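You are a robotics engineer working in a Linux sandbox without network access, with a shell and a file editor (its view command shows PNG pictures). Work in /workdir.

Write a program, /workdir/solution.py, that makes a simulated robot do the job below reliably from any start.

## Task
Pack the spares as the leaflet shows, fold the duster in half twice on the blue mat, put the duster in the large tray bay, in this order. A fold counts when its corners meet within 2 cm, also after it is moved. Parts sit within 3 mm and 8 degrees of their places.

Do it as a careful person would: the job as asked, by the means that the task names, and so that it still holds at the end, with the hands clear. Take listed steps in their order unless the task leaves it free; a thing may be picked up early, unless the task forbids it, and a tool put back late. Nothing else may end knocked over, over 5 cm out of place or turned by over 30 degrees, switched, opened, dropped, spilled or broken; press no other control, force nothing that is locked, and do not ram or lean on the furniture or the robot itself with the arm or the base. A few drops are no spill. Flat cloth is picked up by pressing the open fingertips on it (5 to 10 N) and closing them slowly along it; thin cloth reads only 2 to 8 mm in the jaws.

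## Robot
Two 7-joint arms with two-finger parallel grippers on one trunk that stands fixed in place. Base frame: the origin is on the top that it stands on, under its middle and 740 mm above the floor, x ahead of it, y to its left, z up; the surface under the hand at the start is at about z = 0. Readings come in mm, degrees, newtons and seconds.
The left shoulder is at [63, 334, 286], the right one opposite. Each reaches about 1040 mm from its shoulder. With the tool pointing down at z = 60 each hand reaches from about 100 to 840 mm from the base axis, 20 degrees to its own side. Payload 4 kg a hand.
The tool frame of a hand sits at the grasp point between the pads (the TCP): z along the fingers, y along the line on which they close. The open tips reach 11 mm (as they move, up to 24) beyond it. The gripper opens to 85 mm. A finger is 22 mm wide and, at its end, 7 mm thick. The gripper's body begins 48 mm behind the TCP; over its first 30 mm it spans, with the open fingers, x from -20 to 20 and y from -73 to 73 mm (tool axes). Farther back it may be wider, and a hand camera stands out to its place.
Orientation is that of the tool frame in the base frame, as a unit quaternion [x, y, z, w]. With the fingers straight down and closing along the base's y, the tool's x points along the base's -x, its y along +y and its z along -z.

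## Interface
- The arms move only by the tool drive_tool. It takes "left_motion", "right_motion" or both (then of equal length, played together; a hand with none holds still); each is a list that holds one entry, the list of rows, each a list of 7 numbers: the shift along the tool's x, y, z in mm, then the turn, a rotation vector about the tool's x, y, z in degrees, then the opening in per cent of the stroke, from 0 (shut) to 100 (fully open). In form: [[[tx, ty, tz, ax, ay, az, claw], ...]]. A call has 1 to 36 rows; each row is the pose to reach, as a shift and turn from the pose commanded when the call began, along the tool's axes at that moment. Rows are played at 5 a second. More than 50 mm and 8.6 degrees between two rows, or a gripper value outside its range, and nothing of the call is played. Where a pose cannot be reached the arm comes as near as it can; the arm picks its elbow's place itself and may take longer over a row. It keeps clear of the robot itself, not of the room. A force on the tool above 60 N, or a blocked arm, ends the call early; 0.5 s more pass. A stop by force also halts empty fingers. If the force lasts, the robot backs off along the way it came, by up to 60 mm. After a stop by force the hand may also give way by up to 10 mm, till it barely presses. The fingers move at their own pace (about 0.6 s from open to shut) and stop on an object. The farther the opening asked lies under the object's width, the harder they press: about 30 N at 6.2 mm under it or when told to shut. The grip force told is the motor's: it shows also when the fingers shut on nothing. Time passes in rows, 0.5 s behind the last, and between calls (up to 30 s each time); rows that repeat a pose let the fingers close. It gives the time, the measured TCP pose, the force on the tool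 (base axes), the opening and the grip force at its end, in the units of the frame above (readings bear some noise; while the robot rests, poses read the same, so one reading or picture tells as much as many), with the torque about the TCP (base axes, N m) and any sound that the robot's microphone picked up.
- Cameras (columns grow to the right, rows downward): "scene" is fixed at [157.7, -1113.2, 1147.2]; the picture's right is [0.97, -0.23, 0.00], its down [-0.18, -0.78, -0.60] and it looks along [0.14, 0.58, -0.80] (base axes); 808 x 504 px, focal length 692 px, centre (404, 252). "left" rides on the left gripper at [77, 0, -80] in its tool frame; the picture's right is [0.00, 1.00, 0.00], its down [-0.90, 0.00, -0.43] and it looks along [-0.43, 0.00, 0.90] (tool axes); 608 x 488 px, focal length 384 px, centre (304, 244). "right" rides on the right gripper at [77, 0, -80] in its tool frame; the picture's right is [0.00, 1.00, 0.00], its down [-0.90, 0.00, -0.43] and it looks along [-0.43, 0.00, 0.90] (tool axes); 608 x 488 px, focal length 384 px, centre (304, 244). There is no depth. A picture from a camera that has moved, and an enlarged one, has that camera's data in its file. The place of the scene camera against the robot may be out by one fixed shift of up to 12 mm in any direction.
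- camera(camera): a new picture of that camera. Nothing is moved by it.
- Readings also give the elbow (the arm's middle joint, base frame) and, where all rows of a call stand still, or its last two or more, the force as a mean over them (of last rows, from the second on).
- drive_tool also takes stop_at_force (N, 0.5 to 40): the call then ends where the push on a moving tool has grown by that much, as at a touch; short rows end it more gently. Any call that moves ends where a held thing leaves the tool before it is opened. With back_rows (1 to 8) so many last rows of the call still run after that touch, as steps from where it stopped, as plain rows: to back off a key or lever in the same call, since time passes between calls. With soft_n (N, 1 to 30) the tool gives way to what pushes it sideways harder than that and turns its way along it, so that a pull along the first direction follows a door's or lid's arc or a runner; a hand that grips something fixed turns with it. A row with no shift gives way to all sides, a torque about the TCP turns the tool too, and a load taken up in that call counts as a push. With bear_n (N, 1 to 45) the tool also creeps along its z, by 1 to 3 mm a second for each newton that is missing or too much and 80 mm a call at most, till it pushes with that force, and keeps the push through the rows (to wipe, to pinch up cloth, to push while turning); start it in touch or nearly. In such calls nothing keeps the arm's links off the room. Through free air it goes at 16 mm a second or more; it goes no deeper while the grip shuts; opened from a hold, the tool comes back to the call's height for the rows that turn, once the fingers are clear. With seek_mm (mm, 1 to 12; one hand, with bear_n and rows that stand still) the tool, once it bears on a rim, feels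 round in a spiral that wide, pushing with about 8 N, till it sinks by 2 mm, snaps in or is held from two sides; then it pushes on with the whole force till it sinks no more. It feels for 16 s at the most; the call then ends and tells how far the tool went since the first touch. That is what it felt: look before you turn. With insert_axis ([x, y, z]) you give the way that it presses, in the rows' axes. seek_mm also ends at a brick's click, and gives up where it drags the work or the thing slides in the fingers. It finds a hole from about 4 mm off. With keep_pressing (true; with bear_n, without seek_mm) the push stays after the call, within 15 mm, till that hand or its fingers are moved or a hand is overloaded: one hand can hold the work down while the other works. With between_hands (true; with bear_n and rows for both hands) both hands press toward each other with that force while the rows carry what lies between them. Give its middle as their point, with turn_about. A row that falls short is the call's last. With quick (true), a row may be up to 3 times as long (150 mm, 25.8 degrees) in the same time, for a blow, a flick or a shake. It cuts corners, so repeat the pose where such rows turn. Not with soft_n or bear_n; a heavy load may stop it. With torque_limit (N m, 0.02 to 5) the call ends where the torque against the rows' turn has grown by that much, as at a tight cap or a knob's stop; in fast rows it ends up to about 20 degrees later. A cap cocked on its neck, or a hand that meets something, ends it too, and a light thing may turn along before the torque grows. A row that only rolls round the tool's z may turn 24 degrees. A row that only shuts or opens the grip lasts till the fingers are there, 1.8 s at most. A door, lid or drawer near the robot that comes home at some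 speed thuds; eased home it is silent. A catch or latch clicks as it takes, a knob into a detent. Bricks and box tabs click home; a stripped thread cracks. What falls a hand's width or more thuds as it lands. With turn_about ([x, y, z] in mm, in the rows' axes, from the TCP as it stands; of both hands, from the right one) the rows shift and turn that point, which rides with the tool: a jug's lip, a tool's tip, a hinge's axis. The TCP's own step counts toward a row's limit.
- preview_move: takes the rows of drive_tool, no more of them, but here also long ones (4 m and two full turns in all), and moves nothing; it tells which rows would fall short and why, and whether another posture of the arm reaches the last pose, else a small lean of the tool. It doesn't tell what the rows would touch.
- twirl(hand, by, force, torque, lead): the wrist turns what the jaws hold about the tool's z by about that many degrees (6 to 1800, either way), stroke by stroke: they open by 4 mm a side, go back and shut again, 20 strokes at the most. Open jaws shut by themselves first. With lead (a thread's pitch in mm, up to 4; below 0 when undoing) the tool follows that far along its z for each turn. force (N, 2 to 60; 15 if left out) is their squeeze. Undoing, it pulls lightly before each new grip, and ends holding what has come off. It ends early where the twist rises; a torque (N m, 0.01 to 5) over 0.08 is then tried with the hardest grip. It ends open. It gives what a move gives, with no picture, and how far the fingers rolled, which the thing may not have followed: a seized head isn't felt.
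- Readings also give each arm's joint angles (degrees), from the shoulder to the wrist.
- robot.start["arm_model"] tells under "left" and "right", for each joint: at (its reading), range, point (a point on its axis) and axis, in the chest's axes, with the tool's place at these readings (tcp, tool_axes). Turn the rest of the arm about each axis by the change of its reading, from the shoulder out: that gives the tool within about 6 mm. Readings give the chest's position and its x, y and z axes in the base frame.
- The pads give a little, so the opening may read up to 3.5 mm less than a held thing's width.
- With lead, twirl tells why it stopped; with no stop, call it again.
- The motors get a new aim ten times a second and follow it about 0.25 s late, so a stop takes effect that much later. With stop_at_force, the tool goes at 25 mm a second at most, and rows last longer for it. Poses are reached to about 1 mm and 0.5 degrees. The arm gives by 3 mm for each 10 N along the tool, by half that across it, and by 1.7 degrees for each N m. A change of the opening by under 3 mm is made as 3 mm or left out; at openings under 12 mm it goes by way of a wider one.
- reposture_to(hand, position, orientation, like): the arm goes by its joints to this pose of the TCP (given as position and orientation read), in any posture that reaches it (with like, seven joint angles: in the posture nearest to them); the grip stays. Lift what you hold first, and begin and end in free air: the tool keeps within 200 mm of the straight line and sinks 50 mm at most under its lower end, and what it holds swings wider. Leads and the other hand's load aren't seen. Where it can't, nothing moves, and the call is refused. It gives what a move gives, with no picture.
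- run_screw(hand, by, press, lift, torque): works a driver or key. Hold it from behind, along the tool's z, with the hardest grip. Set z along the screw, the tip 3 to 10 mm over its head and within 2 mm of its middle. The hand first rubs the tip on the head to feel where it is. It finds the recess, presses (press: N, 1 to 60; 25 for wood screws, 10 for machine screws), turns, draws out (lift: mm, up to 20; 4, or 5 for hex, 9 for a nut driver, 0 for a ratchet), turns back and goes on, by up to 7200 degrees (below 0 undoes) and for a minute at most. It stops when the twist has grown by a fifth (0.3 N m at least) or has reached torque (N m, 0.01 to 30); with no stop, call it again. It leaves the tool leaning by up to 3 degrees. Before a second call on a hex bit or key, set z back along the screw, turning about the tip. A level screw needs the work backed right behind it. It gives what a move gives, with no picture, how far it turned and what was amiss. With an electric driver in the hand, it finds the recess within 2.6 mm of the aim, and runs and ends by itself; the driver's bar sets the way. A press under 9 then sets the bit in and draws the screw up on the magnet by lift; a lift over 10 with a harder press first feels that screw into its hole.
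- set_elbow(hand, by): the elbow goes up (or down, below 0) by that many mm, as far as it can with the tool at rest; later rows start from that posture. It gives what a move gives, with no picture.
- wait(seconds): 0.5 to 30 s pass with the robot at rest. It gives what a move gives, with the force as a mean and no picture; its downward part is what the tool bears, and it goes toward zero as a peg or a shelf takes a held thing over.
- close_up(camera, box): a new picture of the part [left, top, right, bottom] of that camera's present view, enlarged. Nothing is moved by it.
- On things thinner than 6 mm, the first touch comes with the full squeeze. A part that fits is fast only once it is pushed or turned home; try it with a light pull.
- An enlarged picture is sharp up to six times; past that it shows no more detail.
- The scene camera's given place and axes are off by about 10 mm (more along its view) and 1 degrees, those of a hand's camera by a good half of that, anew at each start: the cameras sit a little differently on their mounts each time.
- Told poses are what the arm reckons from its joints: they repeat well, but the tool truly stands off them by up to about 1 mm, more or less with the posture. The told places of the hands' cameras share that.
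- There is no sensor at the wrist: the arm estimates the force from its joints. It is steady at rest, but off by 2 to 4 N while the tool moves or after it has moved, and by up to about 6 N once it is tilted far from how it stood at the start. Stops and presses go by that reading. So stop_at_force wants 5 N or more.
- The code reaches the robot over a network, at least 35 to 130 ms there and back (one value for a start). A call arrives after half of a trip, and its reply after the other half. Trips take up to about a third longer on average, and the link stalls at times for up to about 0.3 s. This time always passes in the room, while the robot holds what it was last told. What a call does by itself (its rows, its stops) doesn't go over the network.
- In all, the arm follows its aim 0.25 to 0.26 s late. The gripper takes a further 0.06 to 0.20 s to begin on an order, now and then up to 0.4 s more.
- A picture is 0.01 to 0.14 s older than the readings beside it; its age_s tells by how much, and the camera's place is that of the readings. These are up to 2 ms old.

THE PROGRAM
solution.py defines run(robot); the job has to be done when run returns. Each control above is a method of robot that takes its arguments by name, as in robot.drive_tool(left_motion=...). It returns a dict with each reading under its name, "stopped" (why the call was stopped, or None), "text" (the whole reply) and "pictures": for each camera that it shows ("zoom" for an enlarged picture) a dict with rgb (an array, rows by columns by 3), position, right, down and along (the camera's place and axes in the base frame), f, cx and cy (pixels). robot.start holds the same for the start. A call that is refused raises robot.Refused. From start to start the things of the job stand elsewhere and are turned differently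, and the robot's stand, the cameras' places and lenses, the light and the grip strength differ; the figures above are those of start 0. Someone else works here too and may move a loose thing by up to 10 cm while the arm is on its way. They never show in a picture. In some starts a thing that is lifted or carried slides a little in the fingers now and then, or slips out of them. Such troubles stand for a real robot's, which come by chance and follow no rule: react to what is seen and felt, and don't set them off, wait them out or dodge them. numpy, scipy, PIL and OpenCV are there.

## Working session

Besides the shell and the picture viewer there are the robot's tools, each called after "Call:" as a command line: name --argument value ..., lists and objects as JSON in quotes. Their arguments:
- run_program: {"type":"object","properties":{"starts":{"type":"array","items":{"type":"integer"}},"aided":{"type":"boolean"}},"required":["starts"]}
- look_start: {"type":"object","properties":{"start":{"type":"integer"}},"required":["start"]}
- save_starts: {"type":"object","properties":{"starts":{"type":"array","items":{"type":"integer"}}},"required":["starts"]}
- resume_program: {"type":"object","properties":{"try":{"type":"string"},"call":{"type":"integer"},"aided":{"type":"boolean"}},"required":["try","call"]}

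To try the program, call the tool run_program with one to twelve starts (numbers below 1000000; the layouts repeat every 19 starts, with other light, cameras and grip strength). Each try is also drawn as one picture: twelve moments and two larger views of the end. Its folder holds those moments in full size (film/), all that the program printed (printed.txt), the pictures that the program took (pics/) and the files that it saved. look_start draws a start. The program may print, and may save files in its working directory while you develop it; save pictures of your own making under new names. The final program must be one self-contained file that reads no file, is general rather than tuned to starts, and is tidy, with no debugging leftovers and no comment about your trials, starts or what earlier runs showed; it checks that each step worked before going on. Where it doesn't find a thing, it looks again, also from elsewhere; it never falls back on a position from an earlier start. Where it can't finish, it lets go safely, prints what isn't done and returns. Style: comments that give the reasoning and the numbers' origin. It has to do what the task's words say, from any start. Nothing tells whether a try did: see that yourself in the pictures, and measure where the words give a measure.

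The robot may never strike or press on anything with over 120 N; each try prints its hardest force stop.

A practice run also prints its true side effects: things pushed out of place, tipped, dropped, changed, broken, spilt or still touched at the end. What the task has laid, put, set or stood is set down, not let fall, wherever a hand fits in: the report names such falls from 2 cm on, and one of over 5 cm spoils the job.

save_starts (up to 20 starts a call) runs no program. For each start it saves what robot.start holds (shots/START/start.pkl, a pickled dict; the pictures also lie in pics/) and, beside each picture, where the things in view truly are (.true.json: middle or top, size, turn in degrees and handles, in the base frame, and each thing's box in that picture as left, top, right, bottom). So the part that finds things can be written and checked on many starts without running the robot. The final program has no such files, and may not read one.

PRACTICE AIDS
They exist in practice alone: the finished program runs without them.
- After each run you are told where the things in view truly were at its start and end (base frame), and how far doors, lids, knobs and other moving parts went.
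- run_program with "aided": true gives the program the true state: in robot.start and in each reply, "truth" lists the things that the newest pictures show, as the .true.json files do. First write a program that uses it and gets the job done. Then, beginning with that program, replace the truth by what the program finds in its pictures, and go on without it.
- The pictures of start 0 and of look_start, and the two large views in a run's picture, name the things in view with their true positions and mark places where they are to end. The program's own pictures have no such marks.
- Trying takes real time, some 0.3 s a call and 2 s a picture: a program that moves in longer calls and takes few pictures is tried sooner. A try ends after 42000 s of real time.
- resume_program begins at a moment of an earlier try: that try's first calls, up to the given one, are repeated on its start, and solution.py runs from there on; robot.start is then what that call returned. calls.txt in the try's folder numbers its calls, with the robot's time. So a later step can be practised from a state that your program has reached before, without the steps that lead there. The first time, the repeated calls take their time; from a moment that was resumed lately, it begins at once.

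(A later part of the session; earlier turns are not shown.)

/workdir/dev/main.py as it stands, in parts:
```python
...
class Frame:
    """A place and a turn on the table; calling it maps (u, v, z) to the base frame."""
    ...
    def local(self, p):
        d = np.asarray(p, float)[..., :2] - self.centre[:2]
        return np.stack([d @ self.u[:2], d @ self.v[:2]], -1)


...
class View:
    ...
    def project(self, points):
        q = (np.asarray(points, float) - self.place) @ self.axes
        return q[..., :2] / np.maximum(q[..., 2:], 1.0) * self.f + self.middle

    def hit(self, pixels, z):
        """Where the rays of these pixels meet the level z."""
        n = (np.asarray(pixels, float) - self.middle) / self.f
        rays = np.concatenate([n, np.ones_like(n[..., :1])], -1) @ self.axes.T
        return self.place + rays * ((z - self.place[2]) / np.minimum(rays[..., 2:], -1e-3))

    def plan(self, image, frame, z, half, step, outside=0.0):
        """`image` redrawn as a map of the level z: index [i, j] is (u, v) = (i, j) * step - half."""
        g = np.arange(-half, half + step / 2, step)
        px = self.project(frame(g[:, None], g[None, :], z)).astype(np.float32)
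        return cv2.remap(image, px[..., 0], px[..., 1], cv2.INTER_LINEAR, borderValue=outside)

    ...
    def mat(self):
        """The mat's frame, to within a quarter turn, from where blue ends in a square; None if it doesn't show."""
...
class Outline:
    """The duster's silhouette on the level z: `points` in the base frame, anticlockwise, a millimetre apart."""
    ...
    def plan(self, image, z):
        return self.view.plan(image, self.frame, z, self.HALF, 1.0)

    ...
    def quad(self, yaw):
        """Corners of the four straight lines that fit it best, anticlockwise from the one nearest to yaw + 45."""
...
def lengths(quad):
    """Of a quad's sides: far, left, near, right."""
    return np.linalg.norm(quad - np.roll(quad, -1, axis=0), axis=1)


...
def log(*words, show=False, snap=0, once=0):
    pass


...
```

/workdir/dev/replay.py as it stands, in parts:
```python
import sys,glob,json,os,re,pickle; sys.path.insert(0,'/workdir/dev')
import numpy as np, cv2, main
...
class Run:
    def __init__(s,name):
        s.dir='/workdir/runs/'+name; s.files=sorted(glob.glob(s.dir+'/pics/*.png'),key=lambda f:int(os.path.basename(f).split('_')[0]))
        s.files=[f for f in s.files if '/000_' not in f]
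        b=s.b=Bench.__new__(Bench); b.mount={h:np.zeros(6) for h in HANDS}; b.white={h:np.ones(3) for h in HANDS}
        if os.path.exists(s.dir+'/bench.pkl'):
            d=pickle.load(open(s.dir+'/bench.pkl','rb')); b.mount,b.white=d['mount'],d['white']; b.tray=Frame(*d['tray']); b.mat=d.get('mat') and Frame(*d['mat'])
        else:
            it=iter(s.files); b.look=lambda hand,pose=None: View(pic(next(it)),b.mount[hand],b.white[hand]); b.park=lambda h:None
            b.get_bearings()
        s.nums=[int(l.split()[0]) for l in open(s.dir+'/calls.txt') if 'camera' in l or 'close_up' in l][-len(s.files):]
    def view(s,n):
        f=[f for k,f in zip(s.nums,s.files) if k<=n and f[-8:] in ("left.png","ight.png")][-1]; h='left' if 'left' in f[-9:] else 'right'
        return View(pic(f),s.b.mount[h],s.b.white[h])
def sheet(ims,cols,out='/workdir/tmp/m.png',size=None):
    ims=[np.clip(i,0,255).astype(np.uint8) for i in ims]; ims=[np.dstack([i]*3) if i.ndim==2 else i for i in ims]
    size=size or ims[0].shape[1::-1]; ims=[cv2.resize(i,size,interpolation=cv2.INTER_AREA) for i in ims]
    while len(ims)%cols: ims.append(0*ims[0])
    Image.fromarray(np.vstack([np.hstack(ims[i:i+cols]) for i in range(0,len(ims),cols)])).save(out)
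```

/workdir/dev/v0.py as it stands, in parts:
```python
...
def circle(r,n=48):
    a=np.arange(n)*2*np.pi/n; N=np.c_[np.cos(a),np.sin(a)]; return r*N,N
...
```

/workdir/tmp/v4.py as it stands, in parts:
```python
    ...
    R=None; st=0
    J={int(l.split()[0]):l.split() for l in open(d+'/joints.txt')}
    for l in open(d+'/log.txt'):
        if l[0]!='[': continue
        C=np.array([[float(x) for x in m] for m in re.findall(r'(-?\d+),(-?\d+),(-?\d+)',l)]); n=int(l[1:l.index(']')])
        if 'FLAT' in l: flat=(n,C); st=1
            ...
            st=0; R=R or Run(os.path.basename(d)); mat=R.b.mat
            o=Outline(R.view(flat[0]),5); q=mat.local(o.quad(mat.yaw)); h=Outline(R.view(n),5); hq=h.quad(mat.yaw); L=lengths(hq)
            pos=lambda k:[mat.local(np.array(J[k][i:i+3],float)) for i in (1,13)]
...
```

View /workdir/tmp/m.png

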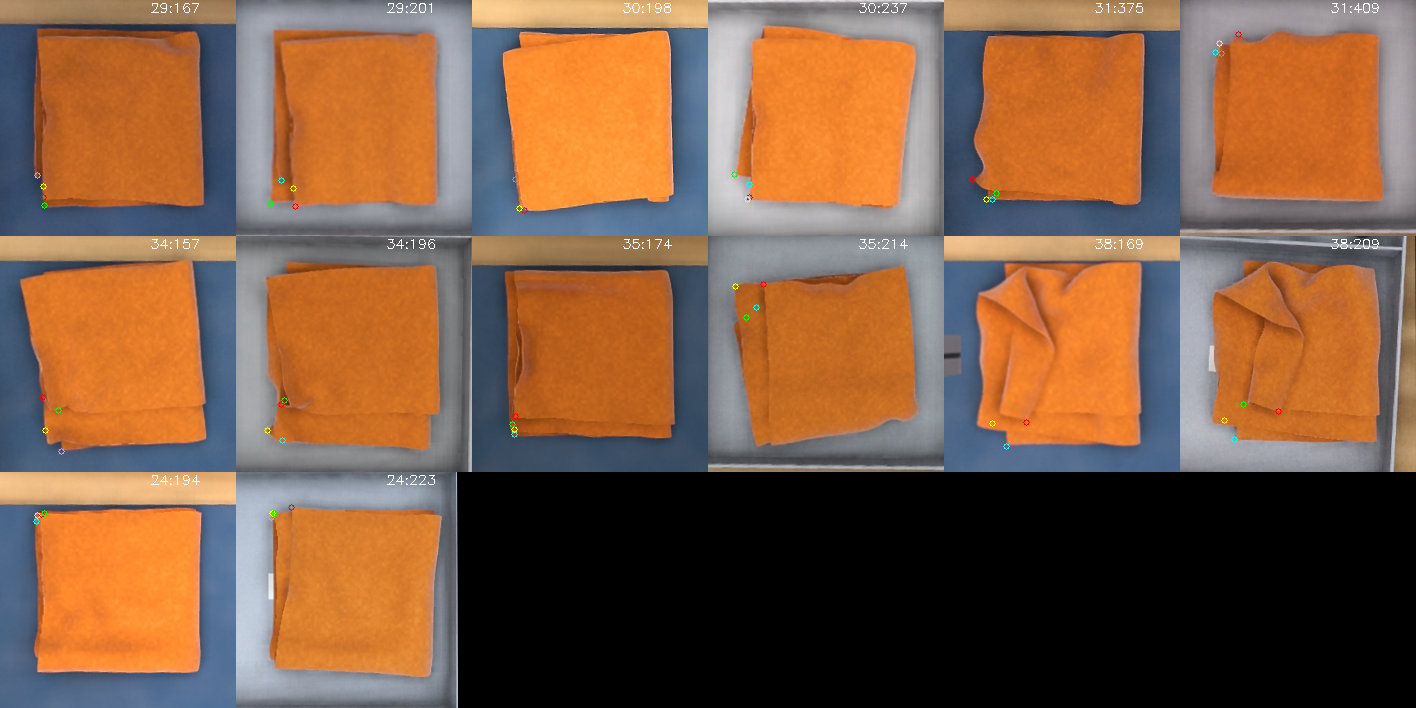

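```bash
cd /workdir && ls runs/158_start0/pics | wc -l; ls runs/175_start20/pics | wc -l; df -h . | tail -1; sed -i "s/^            o=Outline(R.view(flat\[0\]),5);/            if not R.files or R.nums[0]>flat[0]: continue\n            o=Outline(R.view(flat[0]),5);/" tmp/v4.py && python3 tmp/v4.py
```

```text
0
86
/dev/vda        252G  3.2G   78G   4% /
175/20 sides L 260 R 260 drift L -2 R +1 | half L 143 R 127 far-near L -1 R +31
175/21 sides L 269 R 258 drift L +1 R +0 | half L 121 R 137 far-near L +21 R +55
175/22 sides L 274 R 273 drift L -1 R +1 | half L 134 R 134 far-near L +34 R +2
175/23 sides L 272 R 272 drift L +1 R +1 | half L 137 R 130 far-near L -10 R -3
175/23 sides L 272 R 275 drift L +0 R +0 | half L 134 R 137 far-near L +9 R +5
175/24 sides L 273 R 263 drift L +0 R +0 | half L 134 R 135 far-near L -10 R +1
175/25 sides L 279 R 270 drift L +1 R +1 | half L 141 R 134 far-near L +17 R +9
175/26 sides L 260 R 259 drift L -0 R +1 | half L 127 R 132 far-near L -5 R +8
175/26 sides L 267 R 264 drift L +1 R -0 | half L 138 R 133 far-near L +1 R +15
175/27 sides L 263 R 281 drift L -0 R +1 | half L 125 R 138 far-near L +11 R -2
177/28 sides L 270 R 274 drift L +1 R -3 | half L 137 R 138 far-near L -1 R +11
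177/29 sides L 262 R 261 drift L -3 R +1 | half L 153 R 134 far-near L +22 R +12
177/30 sides L 265 R 276 drift L +0 R +2 | half L 135 R 136 far-near L -18 R +1
177/31 sides L 266 R 265 drift L -2 R +0 | half L 132 R 147 far-near L +0 R -29
177/31 sides L 275 R 267 drift L -2 R +2 | half L 134 R 138 far-near L +0 R +2
177/34 sides L 258 R 274 drift L -0 R +1 | half L 147 R 137 far-near L -34 R -35
177/35 sides L 276 R 269 drift L -1 R +1 | half L 138 R 136 far-near L -7 R -14
177/36 sides L 263 R 272 drift L +0 R +1 | half L 131 R 155 far-near L -2 R -40
177/36 sides L 261 R 265 drift L -2 R +1 | half L 130 R 151 far-near L -5 R -25
177/38 sides L 259 R 274 drift L +1 R -1 | half L 153 R 128 far-near L -31 R -7
177/41 sides L 275 R 263 drift L +3 R +0 | half L 241 R 274 far-near L -241 R -269
177/41 sides L 271 R 271 drift L +1 R +1 | half L 132 R 137 far-near L -9 R -9
177/43 sides L 277 R 270 drift L -1 R -1 | half L 137 R 138 far-near L +9 R +19ls: cannot access 'runs/158_start0/pics': No such file or directory
```

View /workdir/tmp/m.png

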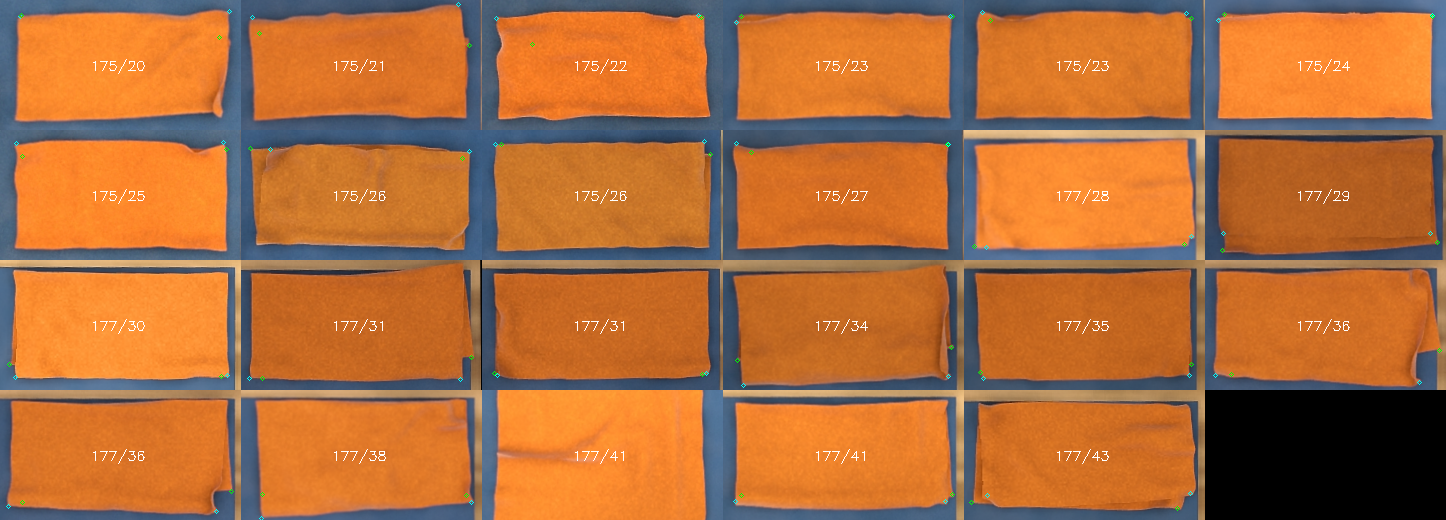

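```bash
cd /workdir && cat > dev/opens.py <<'E'
"""first look after each lay-out that left it open"""
import sys; sys.path.insert(0,'/workdir/dev')
from replay import *
ims=[]
for d in sorted(glob.glob('/workdir/runs/'+sys.argv[1])):
    R=Run(os.path.basename(d)); mat=R.b.mat; st=None; was=0
    for l in open(d+'/log.txt'):
        if l[0]!='[': continue
        n=int(l[1:l.index(']')])
        if 'pinched' in l: w=re.findall(r', ([\d.]+)\)',l)
        if ' held ' in l: st=n
        if ' truth ' in l: C=np.array([[float(x) for x in m] for m in re.findall(r'(-?\d+),(-?\d+),(-?\d+)',l)])
        if 'flat?' in l:
            a=float(l.split()[2])
            if st and a>.87:
                J=[x.split() for x in open(d+'/joints.txt') if int(x.split()[0])<=st][-1]; far=mat.local(np.array(J[1:4],float))[1]>60
                v=R.view(n); o=Outline(v,5); F=Frame(o.middle,mat.yaw-90); im=np.ascontiguousarray(v.plan(v.rgb,F,5,153,1.7).astype(np.uint8))
                for c in C:
                    p=v.hit(v.project(mat(*c)),5); y,x=(F.local(p)+153)/1.7; cv2.circle(im,(int(x),int(y)),2,(0,255,0) if c[2]<5.5 else (255,255,255),-1)
                L=lengths(o.quad(mat.yaw))
                for i,t in enumerate((f'{d[-2:]}:{n} {"F" if far else "N"} {was:.1f}',' '.join(w),f'{L[1]:.0f} {L[3]:.0f}')): cv2.putText(im,t,(40,70+16*i),0,.42,(255,255,255))
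                ims.append(im)
            st=None; was=a
sheet(ims[:40],8)
E
python3 dev/opens.py '186_*'
```

```text
(no output)
```

View /workdir/tmp/m.png

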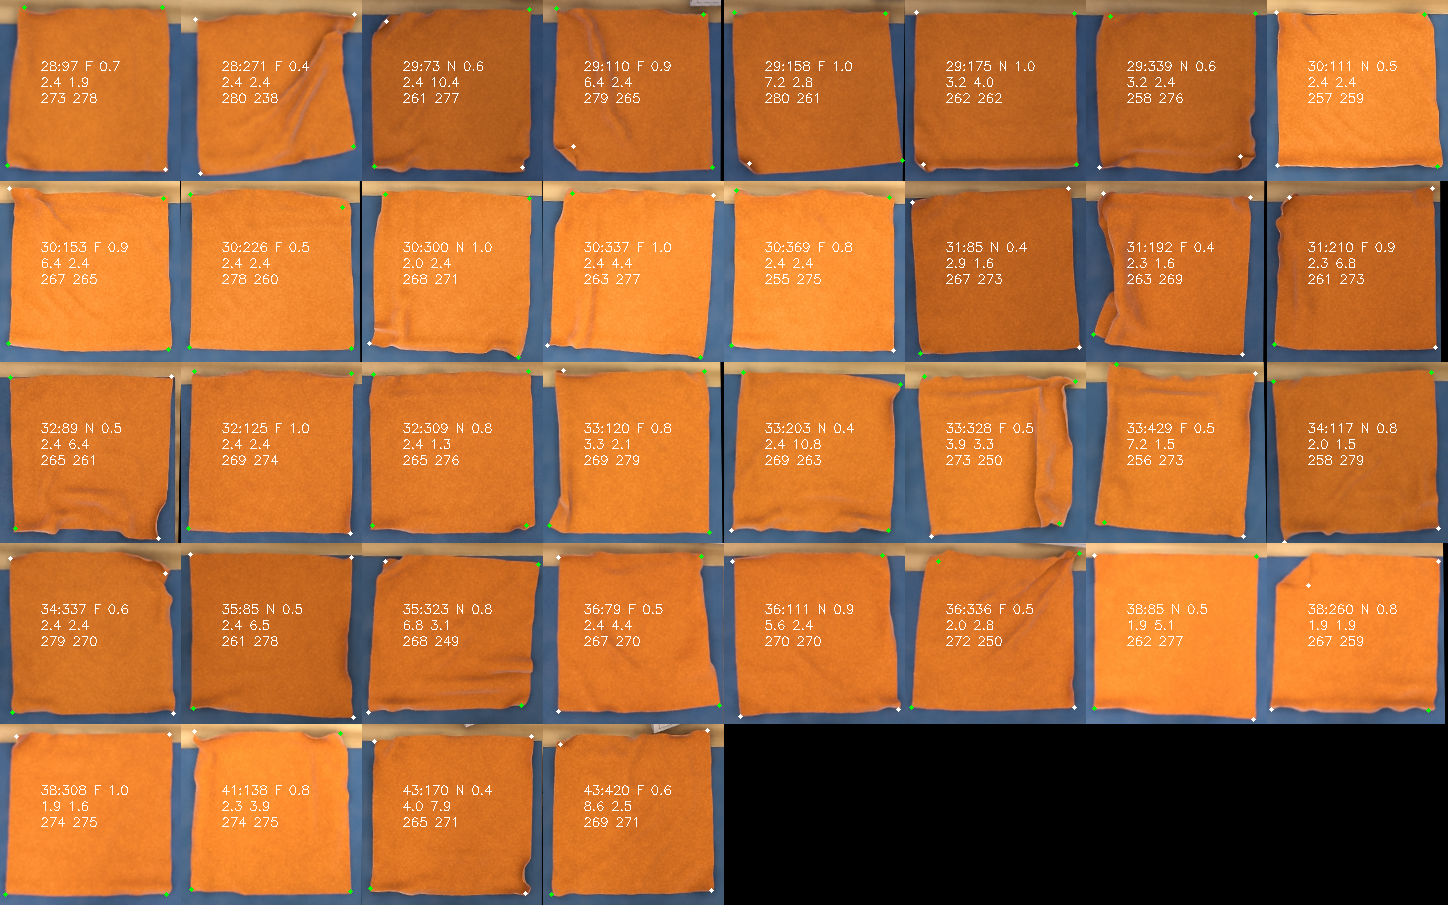

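```bash
cd /workdir; ls; ls dev dev/src; wc -l dev/src/*.py; cat solution.py
```

```text
dev
pics
runs
shots
solution.py
start0
tmp
dev:
__pycache__
base.py
batch.py
build.sh
cl.py
cset.py
droptest.py
dv.py
ears.py
ed.py
ex.py
ex2.py
ex3.py
ex4.py
ex5.py
ex6.py
ex7.py
ex8.py
f.sh
halves.py
lays.py
lg.sh
main.py
mc.py
mont.py
opens.py
ov.py
q.py
quarters.py
r.sh
replay.py
shots.py
sp.py
src
src_16a
src_ctx11
src_ctx12
src_ctx13
src_ctx14
src_ctx15
src_ctx9
st.py
t.sh
tiles.py
v0.py
x2.py

dev/src:
a_head.py
b_see.py
c_move.py
d_bench.py
e_pack.py
f_outline.py
g_fold.py
z_run.py
   118 dev/src/a_head.py
   312 dev/src/b_see.py
   184 dev/src/c_move.py
   108 dev/src/d_bench.py
   406 dev/src/e_pack.py
   153 dev/src/f_outline.py
   664 dev/src/g_fold.py
    49 dev/src/z_run.py
  1994 total
import sys; sys.path.insert(0,'/workdir/dev')
from st import *
def run(robot):
    b,F,a,mat=setup(robot,'175_start24',98); attach(b); main.P.update(half=99)
    F.fold(); F.stow() and F.touch_up()
```

```bash
cd /workdir; sed -n 1,420p dev/src/g_fold.py
```

```text
# --------------------------------------------------------------------------- the duster

CLOTH_TOP = MAT_TOP + 2.0
# Mat coordinates that leave room for both hands between the trunk, the right arm's foot, the leaflet and the tray.
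RIGHT_HEM, NEAR_HEM, FAR_HEM, OPEN_HEM = 160.0, -65.0, 205.0, 180.0
LAYER = 0.85    # thickness of the cloth under a pressing finger
PINCH = 45.0    # opening from which flat cloth is gathered
INSET = 18.0    # from a corner to the middle of the fingers that hold it
OTHER = {"left": "right", "right": "left"}
ABREAST, WIDEST = 195.0, 285.0   # least and greatest distance of the hands side by side


class Folder:
    """Spreads the duster, folds it and lays it in the bay."""

    def __init__(self, bench):
        self.bench, self.arms, self.mat = bench, bench.arms, bench.mat
        self.yaw = self.mat.yaw + 180   # jaws across the line between the hands, cameras toward the tray
        self.sure = []                  # places known to be the cloth's own corners
        self.used = []                  # places where it was last held
        self.drawn = None               # the way that it was last drawn over the mat

    # ---- looking

    def view_of(self, hand, place, height):
        """The outline from right above `place`. The camera is tipped so that it shows above the fingers."""
        pose = Pose.looking(at_height(place, 0) - self.mat.u * height * np.tan(np.radians(13)),
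                            height / np.cos(np.radians(13)), self.yaw, 13)
        return Outline(self.bench.look(hand, pose), CLOTH_TOP)

    def survey(self, place=None):
        """The whole outline, wherever the duster has got to."""
        mat = self.mat
        place = mat(0, 70) if place is None else place
        self.bench.park("right")
        for hand, place in (("left", place), ("left", mat(-120, 120)), ("right", mat(300, 0)), ("left", mat(20, 250))):
            if hand == "right":
                self.bench.park("left")
            outline = self.view_of(hand, place, 540)
            if outline.area and not outline.whole and np.hypot(*(outline.middle - place)[:2]) > 40:
                outline = self.view_of(hand, outline.middle, 560)
            if outline.area:
                return outline
            self.bench.park(hand)
        raise Trouble("the duster was not found")

    # ---- taking hold

    def reach(self, hand, tips, yaw, gap=0.0, way=None):
        """The pose with the fingertips at `tips`, leaning toward `way` as much as the arm needs. By
        default that is along the fingers' width, so that both of them touch."""
        if way is None:
            way = heading(yaw) * np.sign(heading(yaw) @ (SHOULDER[hand] - tips))
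        pose = Pose.of_tips(tips, yaw, 0 * UP, gap)
        for _ in range(3):
            pose = Pose.of_tips(tips, yaw, Pose(pose.place, yaw).eased(hand, way).lean, gap)
        return pose

    def strain(self, hand, grip):
        """How awkward a grip is, from 0 on; infinite if the hand would be too near the tray's walls or the leaflet."""
        (u, v), in_tray = self.mat.local(grip.place), self.bench.tray.local(grip.place)
        lean = np.linalg.norm(grip.lean)
        clear = u < 188 and v < (220 if u > -20 else 300) or hand == "right" and np.all(abs(in_tray - BAY_CENTRE) < (72, 58))
        if not clear or lean > 36 or np.hypot(*grip.place[:2]) < 80:
            return np.inf
        return lean / 100 + max(abs(grip.yaw - 110) - 60, 0) / 200

    def corner_grip(self, hand, outline, corner, toward, inset=INSET):
        """Jaws across the hem that runs from this corner toward the other hand, the outer finger off the cloth."""
        hem = unit(sum(corner.edges)) if corner.angle < 60 else max(corner.edges, key=lambda edge: edge @ toward)
        hem = hem if hem @ toward > 0.7 else toward
        frame = Frame(corner.place, bearing(hem))
        along, across = frame.local(outline.points).T
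        under = across[(abs(along - inset) < 8) & (abs(across) < 45)]
        side = np.sign(frame.v @ (outline.middle - corner.place))
        # 6 mm inside the hem; a tip that is narrower than the jaws is taken by its middle.
        if len(under) == 0:
            offset = 0.0
        elif np.ptp(under) > 6 and (abs(along - inset)[abs(across) < 45] < 2).sum() > 5 and np.ptp(under) < 34:
            offset = (under.max() + under.min()) / 2
        else:
            offset = side * (np.percentile(side * under, 15) + 6)
        yaw = bearing(hem if hand == "left" else -hem) + 180
        return self.reach(hand, frame(inset, offset, CLOTH_TOP), 135 + wrap(yaw - 135), PINCH)

    def holding(self, *hands):
        return all(self.arms.width(hand) > 1.0 for hand in hands)   # empty jaws read 0

    def pinch(self, grips):
        """Press the open fingertips on the cloth and shut them slowly."""
        arms = self.arms
        if not arms.go(**{hand: grip.shifted(85 * UP) for hand, grip in grips.items()}):
            return False
        arms.go(15.0, **{hand: grip.shifted(18 * UP) for hand, grip in grips.items()})
        for hand in grips:
            for _ in range(2):
                if arms.force(hand)[2] < 3.5:
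                    arms.touch(hand, arms.aim[hand].place[2] - grips[hand].place[2] + 9)
        for _ in range(3):   # cloth that slides from under a finger ends the call, as if it had been dropped
            wide = max(arms.width(hand) for hand in grips)
            if wide < 13 or arms.play({hand: [arms.aim[hand].but(gap=gap) for gap in closing(wide)] for hand in grips}, bear_n=7):
                break
        log("  pinched", *[(h[0], round(arms.measured(h).place[2]), arms.width(h)) for h in grips])
        return self.holding(*grips)

    def let_go(self, *hands, gap=36.0):
        self.arms.jaws(3, **{hand: gap for hand in hands})
        self.arms.lift(130, *hands, step=15.0)

    def ready(self):
        """Poses from which the hands can get to any grips side by side."""
        return {"left": Pose(self.mat(-80, 100, 220), self.yaw), "right": Pose(self.mat(160, 100, 220), self.yaw)}

    def abreast(self, us, path):
        """Poses that take the fingertips of the hands, each at its u, along a path of (v, z)."""
        return {hand: [self.reach(hand, self.mat(u, v, z), self.yaw, way=-self.mat.v) for v, z in path] for hand, u in us.items()}

    def track(self, us, path, step=20.0):
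        return self.arms.go(step, -self.mat.v, **self.abreast(us, path))

    def raising(self, grips, us, z):
        """Poses from two grips up to the height z over the mat's middle. The hands swing round each
        other, since on straight lines they could come too close."""
        starts = {hand: grip.shifted(60 * UP).but(gap=0.0) for hand, grip in grips.items()}
        ends = self.abreast(us, [(100, z)])
        rows = {hand: [starts[hand]] for hand in HANDS}
        for t in (0.25, 0.5, 0.75, 1.0):
            left, right = (starts[hand].toward(ends[hand][0], t) for hand in HANDS)
            line = right.place - left.place
            apart = unit(line) * max(us["right"] - us["left"] - np.linalg.norm(line), 0) / 2
            rows["left"].append(left.shifted(-apart).eased("left"))
            rows["right"].append(right.shifted(apart).eased("right"))
        return rows

    @staticmethod
    def stations(grips, beyond):
        """The hands' u that keep their distance, with `beyond` mm of cloth outside the right one."""
        span = min(np.hypot(*(grips["right"].place - grips["left"].place)[:2]), WIDEST)
        return {"left": RIGHT_HEM - beyond - span, "right": RIGHT_HEM - beyond}

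    # ---- spreading

    def rate(self, corner):
        def among(places):
            return any(np.hypot(*(corner.place - p)[:2]) < 35 for p in places)
        return corner.clean + 0.2 * (corner.angle < 100) + 0.4 * among(self.sure) - 0.3 * among(self.used)

    def best_pair(self, outline):
        """The two places most likely to be the ends of one hem, and the grips for them; None if there are none."""
        plans, longest = [], DUSTER + 30 if outline.area > 0.6 * DUSTER ** 2 else np.inf   # opposite corners would halve it
        for left, right in outline.pairs():
            span = np.linalg.norm(right.place - left.place)
            toward = unit(right.place - left.place)
            # The arms can cross only a little. Two doubled corners would just keep the folds between them.
            if ABREAST + 2 * INSET < span < longest and toward[1] < 0.5 and max(left.clean, right.clean) > 0.55:
                # A grip creases the corner beside it. Once the duster is open, they are taken as far off as there is room for.
                inset = min((span - ABREAST) / 2, 2 * INSET if outline.area > 0.85 * DUSTER ** 2 else INSET)
                grips = {"left": self.corner_grip("left", outline, left, toward, inset),
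                         "right": self.corner_grip("right", outline, right, -toward, inset)}
                merit = self.rate(left) + self.rate(right) - sum(self.strain(*g) for g in grips.items())
                merit += (span < DUSTER + 15) * (0.3 + 0.5 * outline.straight(left.place, right.place))
                if outline.area > 0.85 * DUSTER ** 2:   # from the far side it is laid out best, with the fingers plumb
                    merit += 0.4 * (min(self.mat.local(c.place)[1] for c in (left, right)) > 130)
                plans.append((merit, (left, right), grips, inset + right.short))
        for merit, pair, grips, overhang in sorted((p for p in plans if p[0] > -np.inf), key=lambda plan: -plan[0])[:8]:
            up = self.raising(grips, self.stations(grips, overhang), 290)
            if self.arms.can({hand: [self.ready()[hand], grip.shifted(85 * UP), grip] + up[hand] for hand, grip in grips.items()}):
                log(" pair", merit, *[c.clean for c in pair], *[c.short for c in pair], *[self.mat.local(g.place) for g in grips.values()],
                    *[round(g.yaw) for g in grips.values()], np.linalg.norm(grips["right"].lean))
                return pair, grips, overhang
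            log(" cannot", merit, *[self.mat.local(g.place) for g in grips.values()])
        return None

    def lay_out(self, beyond, onward, stretch):
        """Hang the duster from both hands and lay it out toward the far (1) or near (-1) side of the mat."""
        mat, arms = self.mat, self.arms
        us = self.stations(arms.aim, beyond)
        arms.go(25.0, **self.raising(arms.aim, us, 290))
        if not self.holding(*HANDS):
            return self.go_on_singly()
        room = us["left"] - (us["right"] - WIDEST)
        if stretch and room > 15:
            # A stop at 5 N comes some 15 mm after the cloth is taut, as the arms give.
            arms.go(5.0, left=arms.aim["left"].shifted(-room * mat.u), stop_at_force=5)
            us["left"] = min(us["left"], mat.local(arms.aim["left"].place)[0] + 15)
            log("  taut", us["right"] - us["left"], arms.now["stopped"] and "stop", arms.force("left") @ mat.u)
        first, last = (NEAR_HEM - 22, FAR_HEM - 22) if onward > 0 else (FAR_HEM + 5, NEAR_HEM + 8)
        # Some 245 mm hang below the fingers. The hands go a little farther than that, so that it ends up taut.
        for path, step in (([(first, 290), (first, 262)], 25.0), ([(last - 70 * onward, 70), (last, 12)], 15.0)):
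            if not self.holding(*HANDS) or not self.track(us, path, step):
                return self.go_on_singly()
        log("  held", arms.width("left"), arms.width("right"))
        self.let_go(*HANDS)
        self.used = [mat(us["left"] - INSET, last + 15 * onward), mat(RIGHT_HEM, last + 15 * onward)]
        self.drawn = onward * mat.v

    def go_on_singly(self):
        """One of two hands has lost the duster: the other still has to lay it down."""
        hand = max(HANDS, key=self.arms.width)
        log("  singly", hand, self.arms.width(hand))
        self.let_go(OTHER[hand])
        self.bench.park(OTHER[hand])
        if self.holding(hand):
            self.trail(hand)
        self.let_go(hand)

    def hang_out(self, outline, pair, grips, overhang):
        left, right = (corner.place for corner in pair)
        # It leaves the jaws cleanly only if it trails on the side where it lay when they took it. That matters
        # when these are surely its corners; if not, it is laid outward, where its next ones are best reached.
        beyond = np.cross(right - left, outline.middle - left)[2] > 0
        onward = -1 if beyond and min(self.rate(c) for c in pair) > P["natural"] else 1
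        self.arms.go(**self.ready())
        self.sure, self.used = [], [left, right]
        if self.pinch(grips):
            self.lay_out(overhang, onward, stretch=not outline.straight(left, right))
        else:
            self.let_go(*HANDS)

    def drag_out(self, outline):
        """Begin afresh: hang the duster from one hand, by its top layer."""
        plans = []
        for corner in outline.corners():
            inward = unit(sum(corner.edges))
            for hand in HANDS:
                for depth in (40, 70):
                    grip = self.reach(hand, corner.place + depth * inward, 135 + wrap(bearing(inward) - 45, 180), PINCH)
                    plans.append((self.rate(corner) - self.strain(hand, grip) - (hand == "right") - depth / 30, hand, grip, corner))
        for merit, hand, grip, corner in sorted(plans, key=lambda plan: -plan[0]):
            self.bench.park(OTHER[hand])
            if merit > -np.inf and self.arms.can({hand: [grip.shifted(85 * UP), grip]}):
                log(" drag", hand, self.mat.local(grip.place), grip.yaw)
                self.sure, self.used = [], [corner.place]
                if not (self.pinch({hand: grip}) and self.trail(hand)):
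                    self.let_go(hand)
                return
        raise Trouble("the duster lies where it can't be picked up")

    def trail(self, hand):
        """Draw the hanging duster out along the mat. What trails farthest is a corner. Hung from that
        as well, it shows the next corners. True if it has been let go."""
        mat, arms = self.mat, self.arms
        start, end = (mat(130, 60, 365), mat(-140, 180, 40)) if hand == "left" else (mat(-90, 130, 400), mat(150, 110, 40))
        arms.lift(250 if hand == "left" else 400, hand, step=25.0)
        for place, step in ((start, 25.0), (end, 20.0)):
            if self.holding(hand):
                arms.go(step, **{hand: Pose(place, self.yaw)})
        self.used, self.drawn = [], unit(at_height(end - start, 0))
        if hand == "right" or not self.holding(hand):
            return False
        outline = self.view_tail()
        tail = min(outline.corners() if outline.area else [], key=lambda c: c.place @ self.drawn, default=None)
        if tail is None:
            return False
        grip = self.corner_grip("right", outline, tail, unit(at_height(end - tail.place, 0)))
        log(" tail", mat.local(grip.place), grip.yaw, np.linalg.norm(grip.lean))
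        if np.hypot(*(grip.place - end)[:2]) < ABREAST - 20 or self.strain("right", grip) == np.inf or not arms.can(
                {"right": [grip.shifted(85 * UP), grip]}):
            return False
        if not self.pinch({"right": grip}):
            self.let_go("right")
            return False
        self.lay_out(INSET, 1, stretch=True)
        self.sure = self.used[1:]
        return True

    def view_tail(self):
        return Outline(self.bench.look("right", Pose.looking(self.mat(20, 100), 420, self.yaw, 20)), CLOTH_TOP)

    def lies_flat(self, outline, limit):
        """Its corners and how short of each the cloth is, if it lies open and nothing is amiss by `limit`."""
        quad = outline.quad(self.mat.yaw)
        short, bulge = outline.misfit(quad)
        log(" flat?", outline.area / DUSTER ** 2, lengths(quad), short, bulge, once=1)
        if outline.whole and outline.area > 0.88 * DUSTER ** 2 and max(*short, bulge - 12, *abs(lengths(quad) - DUSTER - 1) - 3) < limit:
            return quad, short
        return None, short

    def straighten(self, outline):
        """Of a duster that lies open but for its corners: get those out, be they folded over or tucked under."""
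        for mend, least in ((self.sweep_out, 15), (self.roll_out, 8), (self.untuck, 9), (self.roll_out, 9)):
            quad, short = self.lies_flat(outline, 45)
            if quad is None:
                break
            faults = [(quad[k], outward(quad, k), short[k]) for k in np.flatnonzero(short >= least)]
            if mend == self.untuck and self.drawn is not None:   # the hem that was held may be tucked under as a whole
                for k, j in ((k, j) for k in np.flatnonzero(short < least) for j in (k ^ 1, 3 - k)):
                    way, lack = unit(quad[k] - quad[j]), DUSTER + 1 - np.linalg.norm(quad[k] - quad[j])
                    if way @ self.drawn > 0.8 and 11 < lack < 30:
                        faults.append((quad[k] + 20 * unit(quad[j ^ 2] - quad[k]), way, max(lack, 14)))
            for fault in faults:
                mend(*fault, 1)
            outline = self.survey(quad.mean(axis=0)) if faults else outline
        return outline

    def part_tails(self, outline):
        """Doubled over, it trails two corners, one on the other, just where a finger has to press. Draw the
        upper one back; or, if that turns out to be the longer one, farther out. Gives the new outline."""
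        tail = outline.farthest(-self.drawn)
        inward = unit(at_height(outline.middle - tail, 0))
        self.draw(tail + 68 * inward, 45 * inward, 2)
        outline = self.survey()
        if ((shorter := outline.farthest(-self.drawn)) - tail) @ inward > 12:
            self.draw(shorter + 35 * inward, -75 * inward, 2)
            outline = self.survey()
        return outline

    def spread(self):
        """Lay the duster out again and again, each time by its best corners, until it lies flat. Gives its corners."""
        best, stale, self.used, self.drawn = 0.0, 0, [], None
        for rounds in range(ROUNDS):
            outline = self.straighten(self.survey())
            if (quad := self.lies_flat(outline, 8 + rounds / 2)[0]) is not None:   # a curl that stays is put up with in the end
                return quad
            open_part = outline.area / DUSTER ** 2
            if self.drawn is not None:   # what trails farthest lies farthest from the hands, and of a square that is a corner
                outline = self.part_tails(outline) if 0.33 < open_part < 0.6 else outline
                self.sure, self.drawn = self.sure + [outline.farthest(-self.drawn)], None
            best, stale = (open_part, 0) if open_part > min(best + 0.08, 0.8) else (best, stale + 1)
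            if stale < 2 and (plan := self.best_pair(outline)) is not None:
                self.hang_out(outline, *plan)
            else:
                self.drag_out(outline)
                best, stale = 0.0, 0
        raise Trouble("the duster could not be spread flat")

    # ---- smoothing

    def pressing(self, hand, place, yaw, layers, height):
        """The pose of the shut fingers at this height over where they would press that many layers flat."""
        in_tray = np.all(abs(self.bench.tray.local(place)) < TRAY_HALF)
        floor = TRAY_FLOOR if in_tray else MAT_TOP * (abs(self.mat.local(place)).max() < MAT_HALF + 6)
        lean = np.linalg.norm(self.reach(hand, at_height(place, floor), yaw, way=-self.mat.v).lean)
        touch = floor + LAYER * layers + 7 * np.sin(np.radians(lean))   # leaning, they touch with an edge
        return self.reach(hand, at_height(place, touch + height), yaw, way=-self.mat.v)

    def work(self, way, poses, step, *yaws):
        """With whichever hand can, and its jaws along `way` if it can: go through poses(hand, yaw), the first
        and last of which are in free air."""
        square = sorted((y for y in bearing(way) + (-90, 90, 270, 450) if -25 < y < 295), key=lambda y: abs(y - 130))
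        for hand in HANDS:
            for yaw in (*square, *yaws):
                rows = poses(hand, yaw)
                if self.strain(hand, rows[len(rows) // 2]) == np.inf:
                    continue
                self.bench.park(OTHER[hand])
                above = rows[0].shifted(45 * UP)
                if self.arms.can({hand: [above, rows[2], rows[-2]]}):
                    self.arms.go(**{hand: [above, rows[0]]})
                    self.arms.go(step, -self.mat.v, **{hand: rows[1:]})
                    self.arms.lift(90, hand, step=45.0)
                    return
        log("  no stroke")

    def stroke(self, origin, way, layers, path, step):
        """Take the shut fingers of either hand along a path of (distance from `origin` along `way`, height).
        The arm gives 3 mm at 10 N, so that a height of -1 presses lightly and one of -3 firmly."""
        path = (path[0][0], 25), *path, (path[-1][0], 25)
        self.work(way, lambda hand, yaw: [self.pressing(hand, origin + d * way, yaw, layers, z) for d, z in path], step, self.yaw)

    def roll_out(self, corner, way, short, layers):
        """Pat toward a corner in low hops. The hops lift a dog-ear over, and the pats take out its crease.
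        A plain stroke would not do: the cloth clings to the fingers and pleats ahead of them."""
        reach = max(2 * short + 15, 37)
        stops, hop = np.linspace(-reach, -4, int(reach / 12) + 1, retstep=True)
        path = [(d + ahead, z) for d in stops for ahead, z in ((0, 6), (0, 2), (0, -3), (0, -3), (0, 2.5), (hop / 2, 6))]
        self.stroke(corner, way, layers, path[:-1], 8.0)
        log("  rolled", short, snap=1)

    def pat(self, start, end, count, layers):
        """Press straight down at so many places from `start` to `end`."""
        stops = np.linspace(0, np.linalg.norm(end - start), count)
        self.stroke(start, unit(end - start), layers, [(d, z) for d in stops for z in (25, 8, -3, -3, 25)][1:-1], 20.0)
        log("  patted", snap=1)

    def smooth(self, pin, way, layers, above):
        """Hold the cloth down at `pin` with one finger and spread the other along `way`, that far `above` it.
        5 mm above, it rolls out a hem that lies curled back; lower, it irons a fold."""
        path = [(14, 25), (14, 4), *((gap, -2) for gap in np.linspace(14, STROKE, 13)), (STROKE, -2), (STROKE, 25)]
        self.work(way, lambda hand, yaw: [astride(at_height(pin, MAT_TOP + LAYER * layers + z), way, yaw, gap, above) for gap, z in path], 11.0)
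        log("  smoothed", snap=1)

    def sweep_out(self, corner, way, short, layers):
        """Roll out a large curl, which would rather push the whole duster along than open."""
        self.smooth(corner - max(2 * short + 30, 92) * way, way, layers, 5.0)

    def untuck(self, corner, way, short, layers):
        """Press on a corner that is tucked under and draw it inward: its tip clings to what is below and comes
        out behind the fingers. Then step back onto the tip and draw it out to its place."""
        on, off = -0.9 * short - 7, -2.9 * short - 11
        self.stroke(corner, way, layers, [(on, 2), (on, -1), (on, -1), (off, -1), (off, -1), (off, 5), (off + short, 5),
                                          (off + short, -2), (off + short, -2), (-7, -1), (-7, -3), (-7, -3)], 4.0)
        log("  untucked", short, snap=1)

    def draw(self, start, way, layers):
        """Move the top layer by one finger. The others stay, as the mat holds better than cloth on cloth."""
        by = np.linalg.norm(way)
        self.stroke(start, way / by, layers, [(0, 8), (0, 2), (0, -1), (0, -1), (by, -1), (by, -1)], 8.0)

    def corner(self, hand, quad, k):
        """A close look at the right (0) or left (1) open corner of a stack: where the top layer's corner
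        is, and the one that shows farthest from it."""
        self.bench.park(OTHER[hand])
        frame = Frame(quad[k], bearing(outward(quad, k)) - 45)
        view = self.bench.look(hand, Pose.looking(frame(-50, -20) if k else frame(-38, -38), 230, self.yaw + 45 + 45 * k, 19))
        top, other = (frame(*p) for p in layers_at(view, frame))
        log("  corner", k, self.mat.local(quad[k]), self.mat.local(top), self.mat.local(other), snap=view)
        return top, other

    # ---- folding

    def fold_once(self, hem):
        """Hang it by the far hem, given by its right and left end. Lay the lower half down from the far side,
        and bring the held hem over to the other one. Gives the ends of that, or None if they didn't lie open."""
        mat, arms = self.mat, self.arms
        along = unit(hem[0] - hem[1])
        inward, yaw = np.cross(along, UP), 135 + wrap(bearing(along) + 45)
        flap = 40.5 if mat.local(hem)[:, 1].max() < MAT_HALF + 16 else 54.0 if mat.local(hem)[:, 1].max() < MAT_HALF + 32 else 67.5
```

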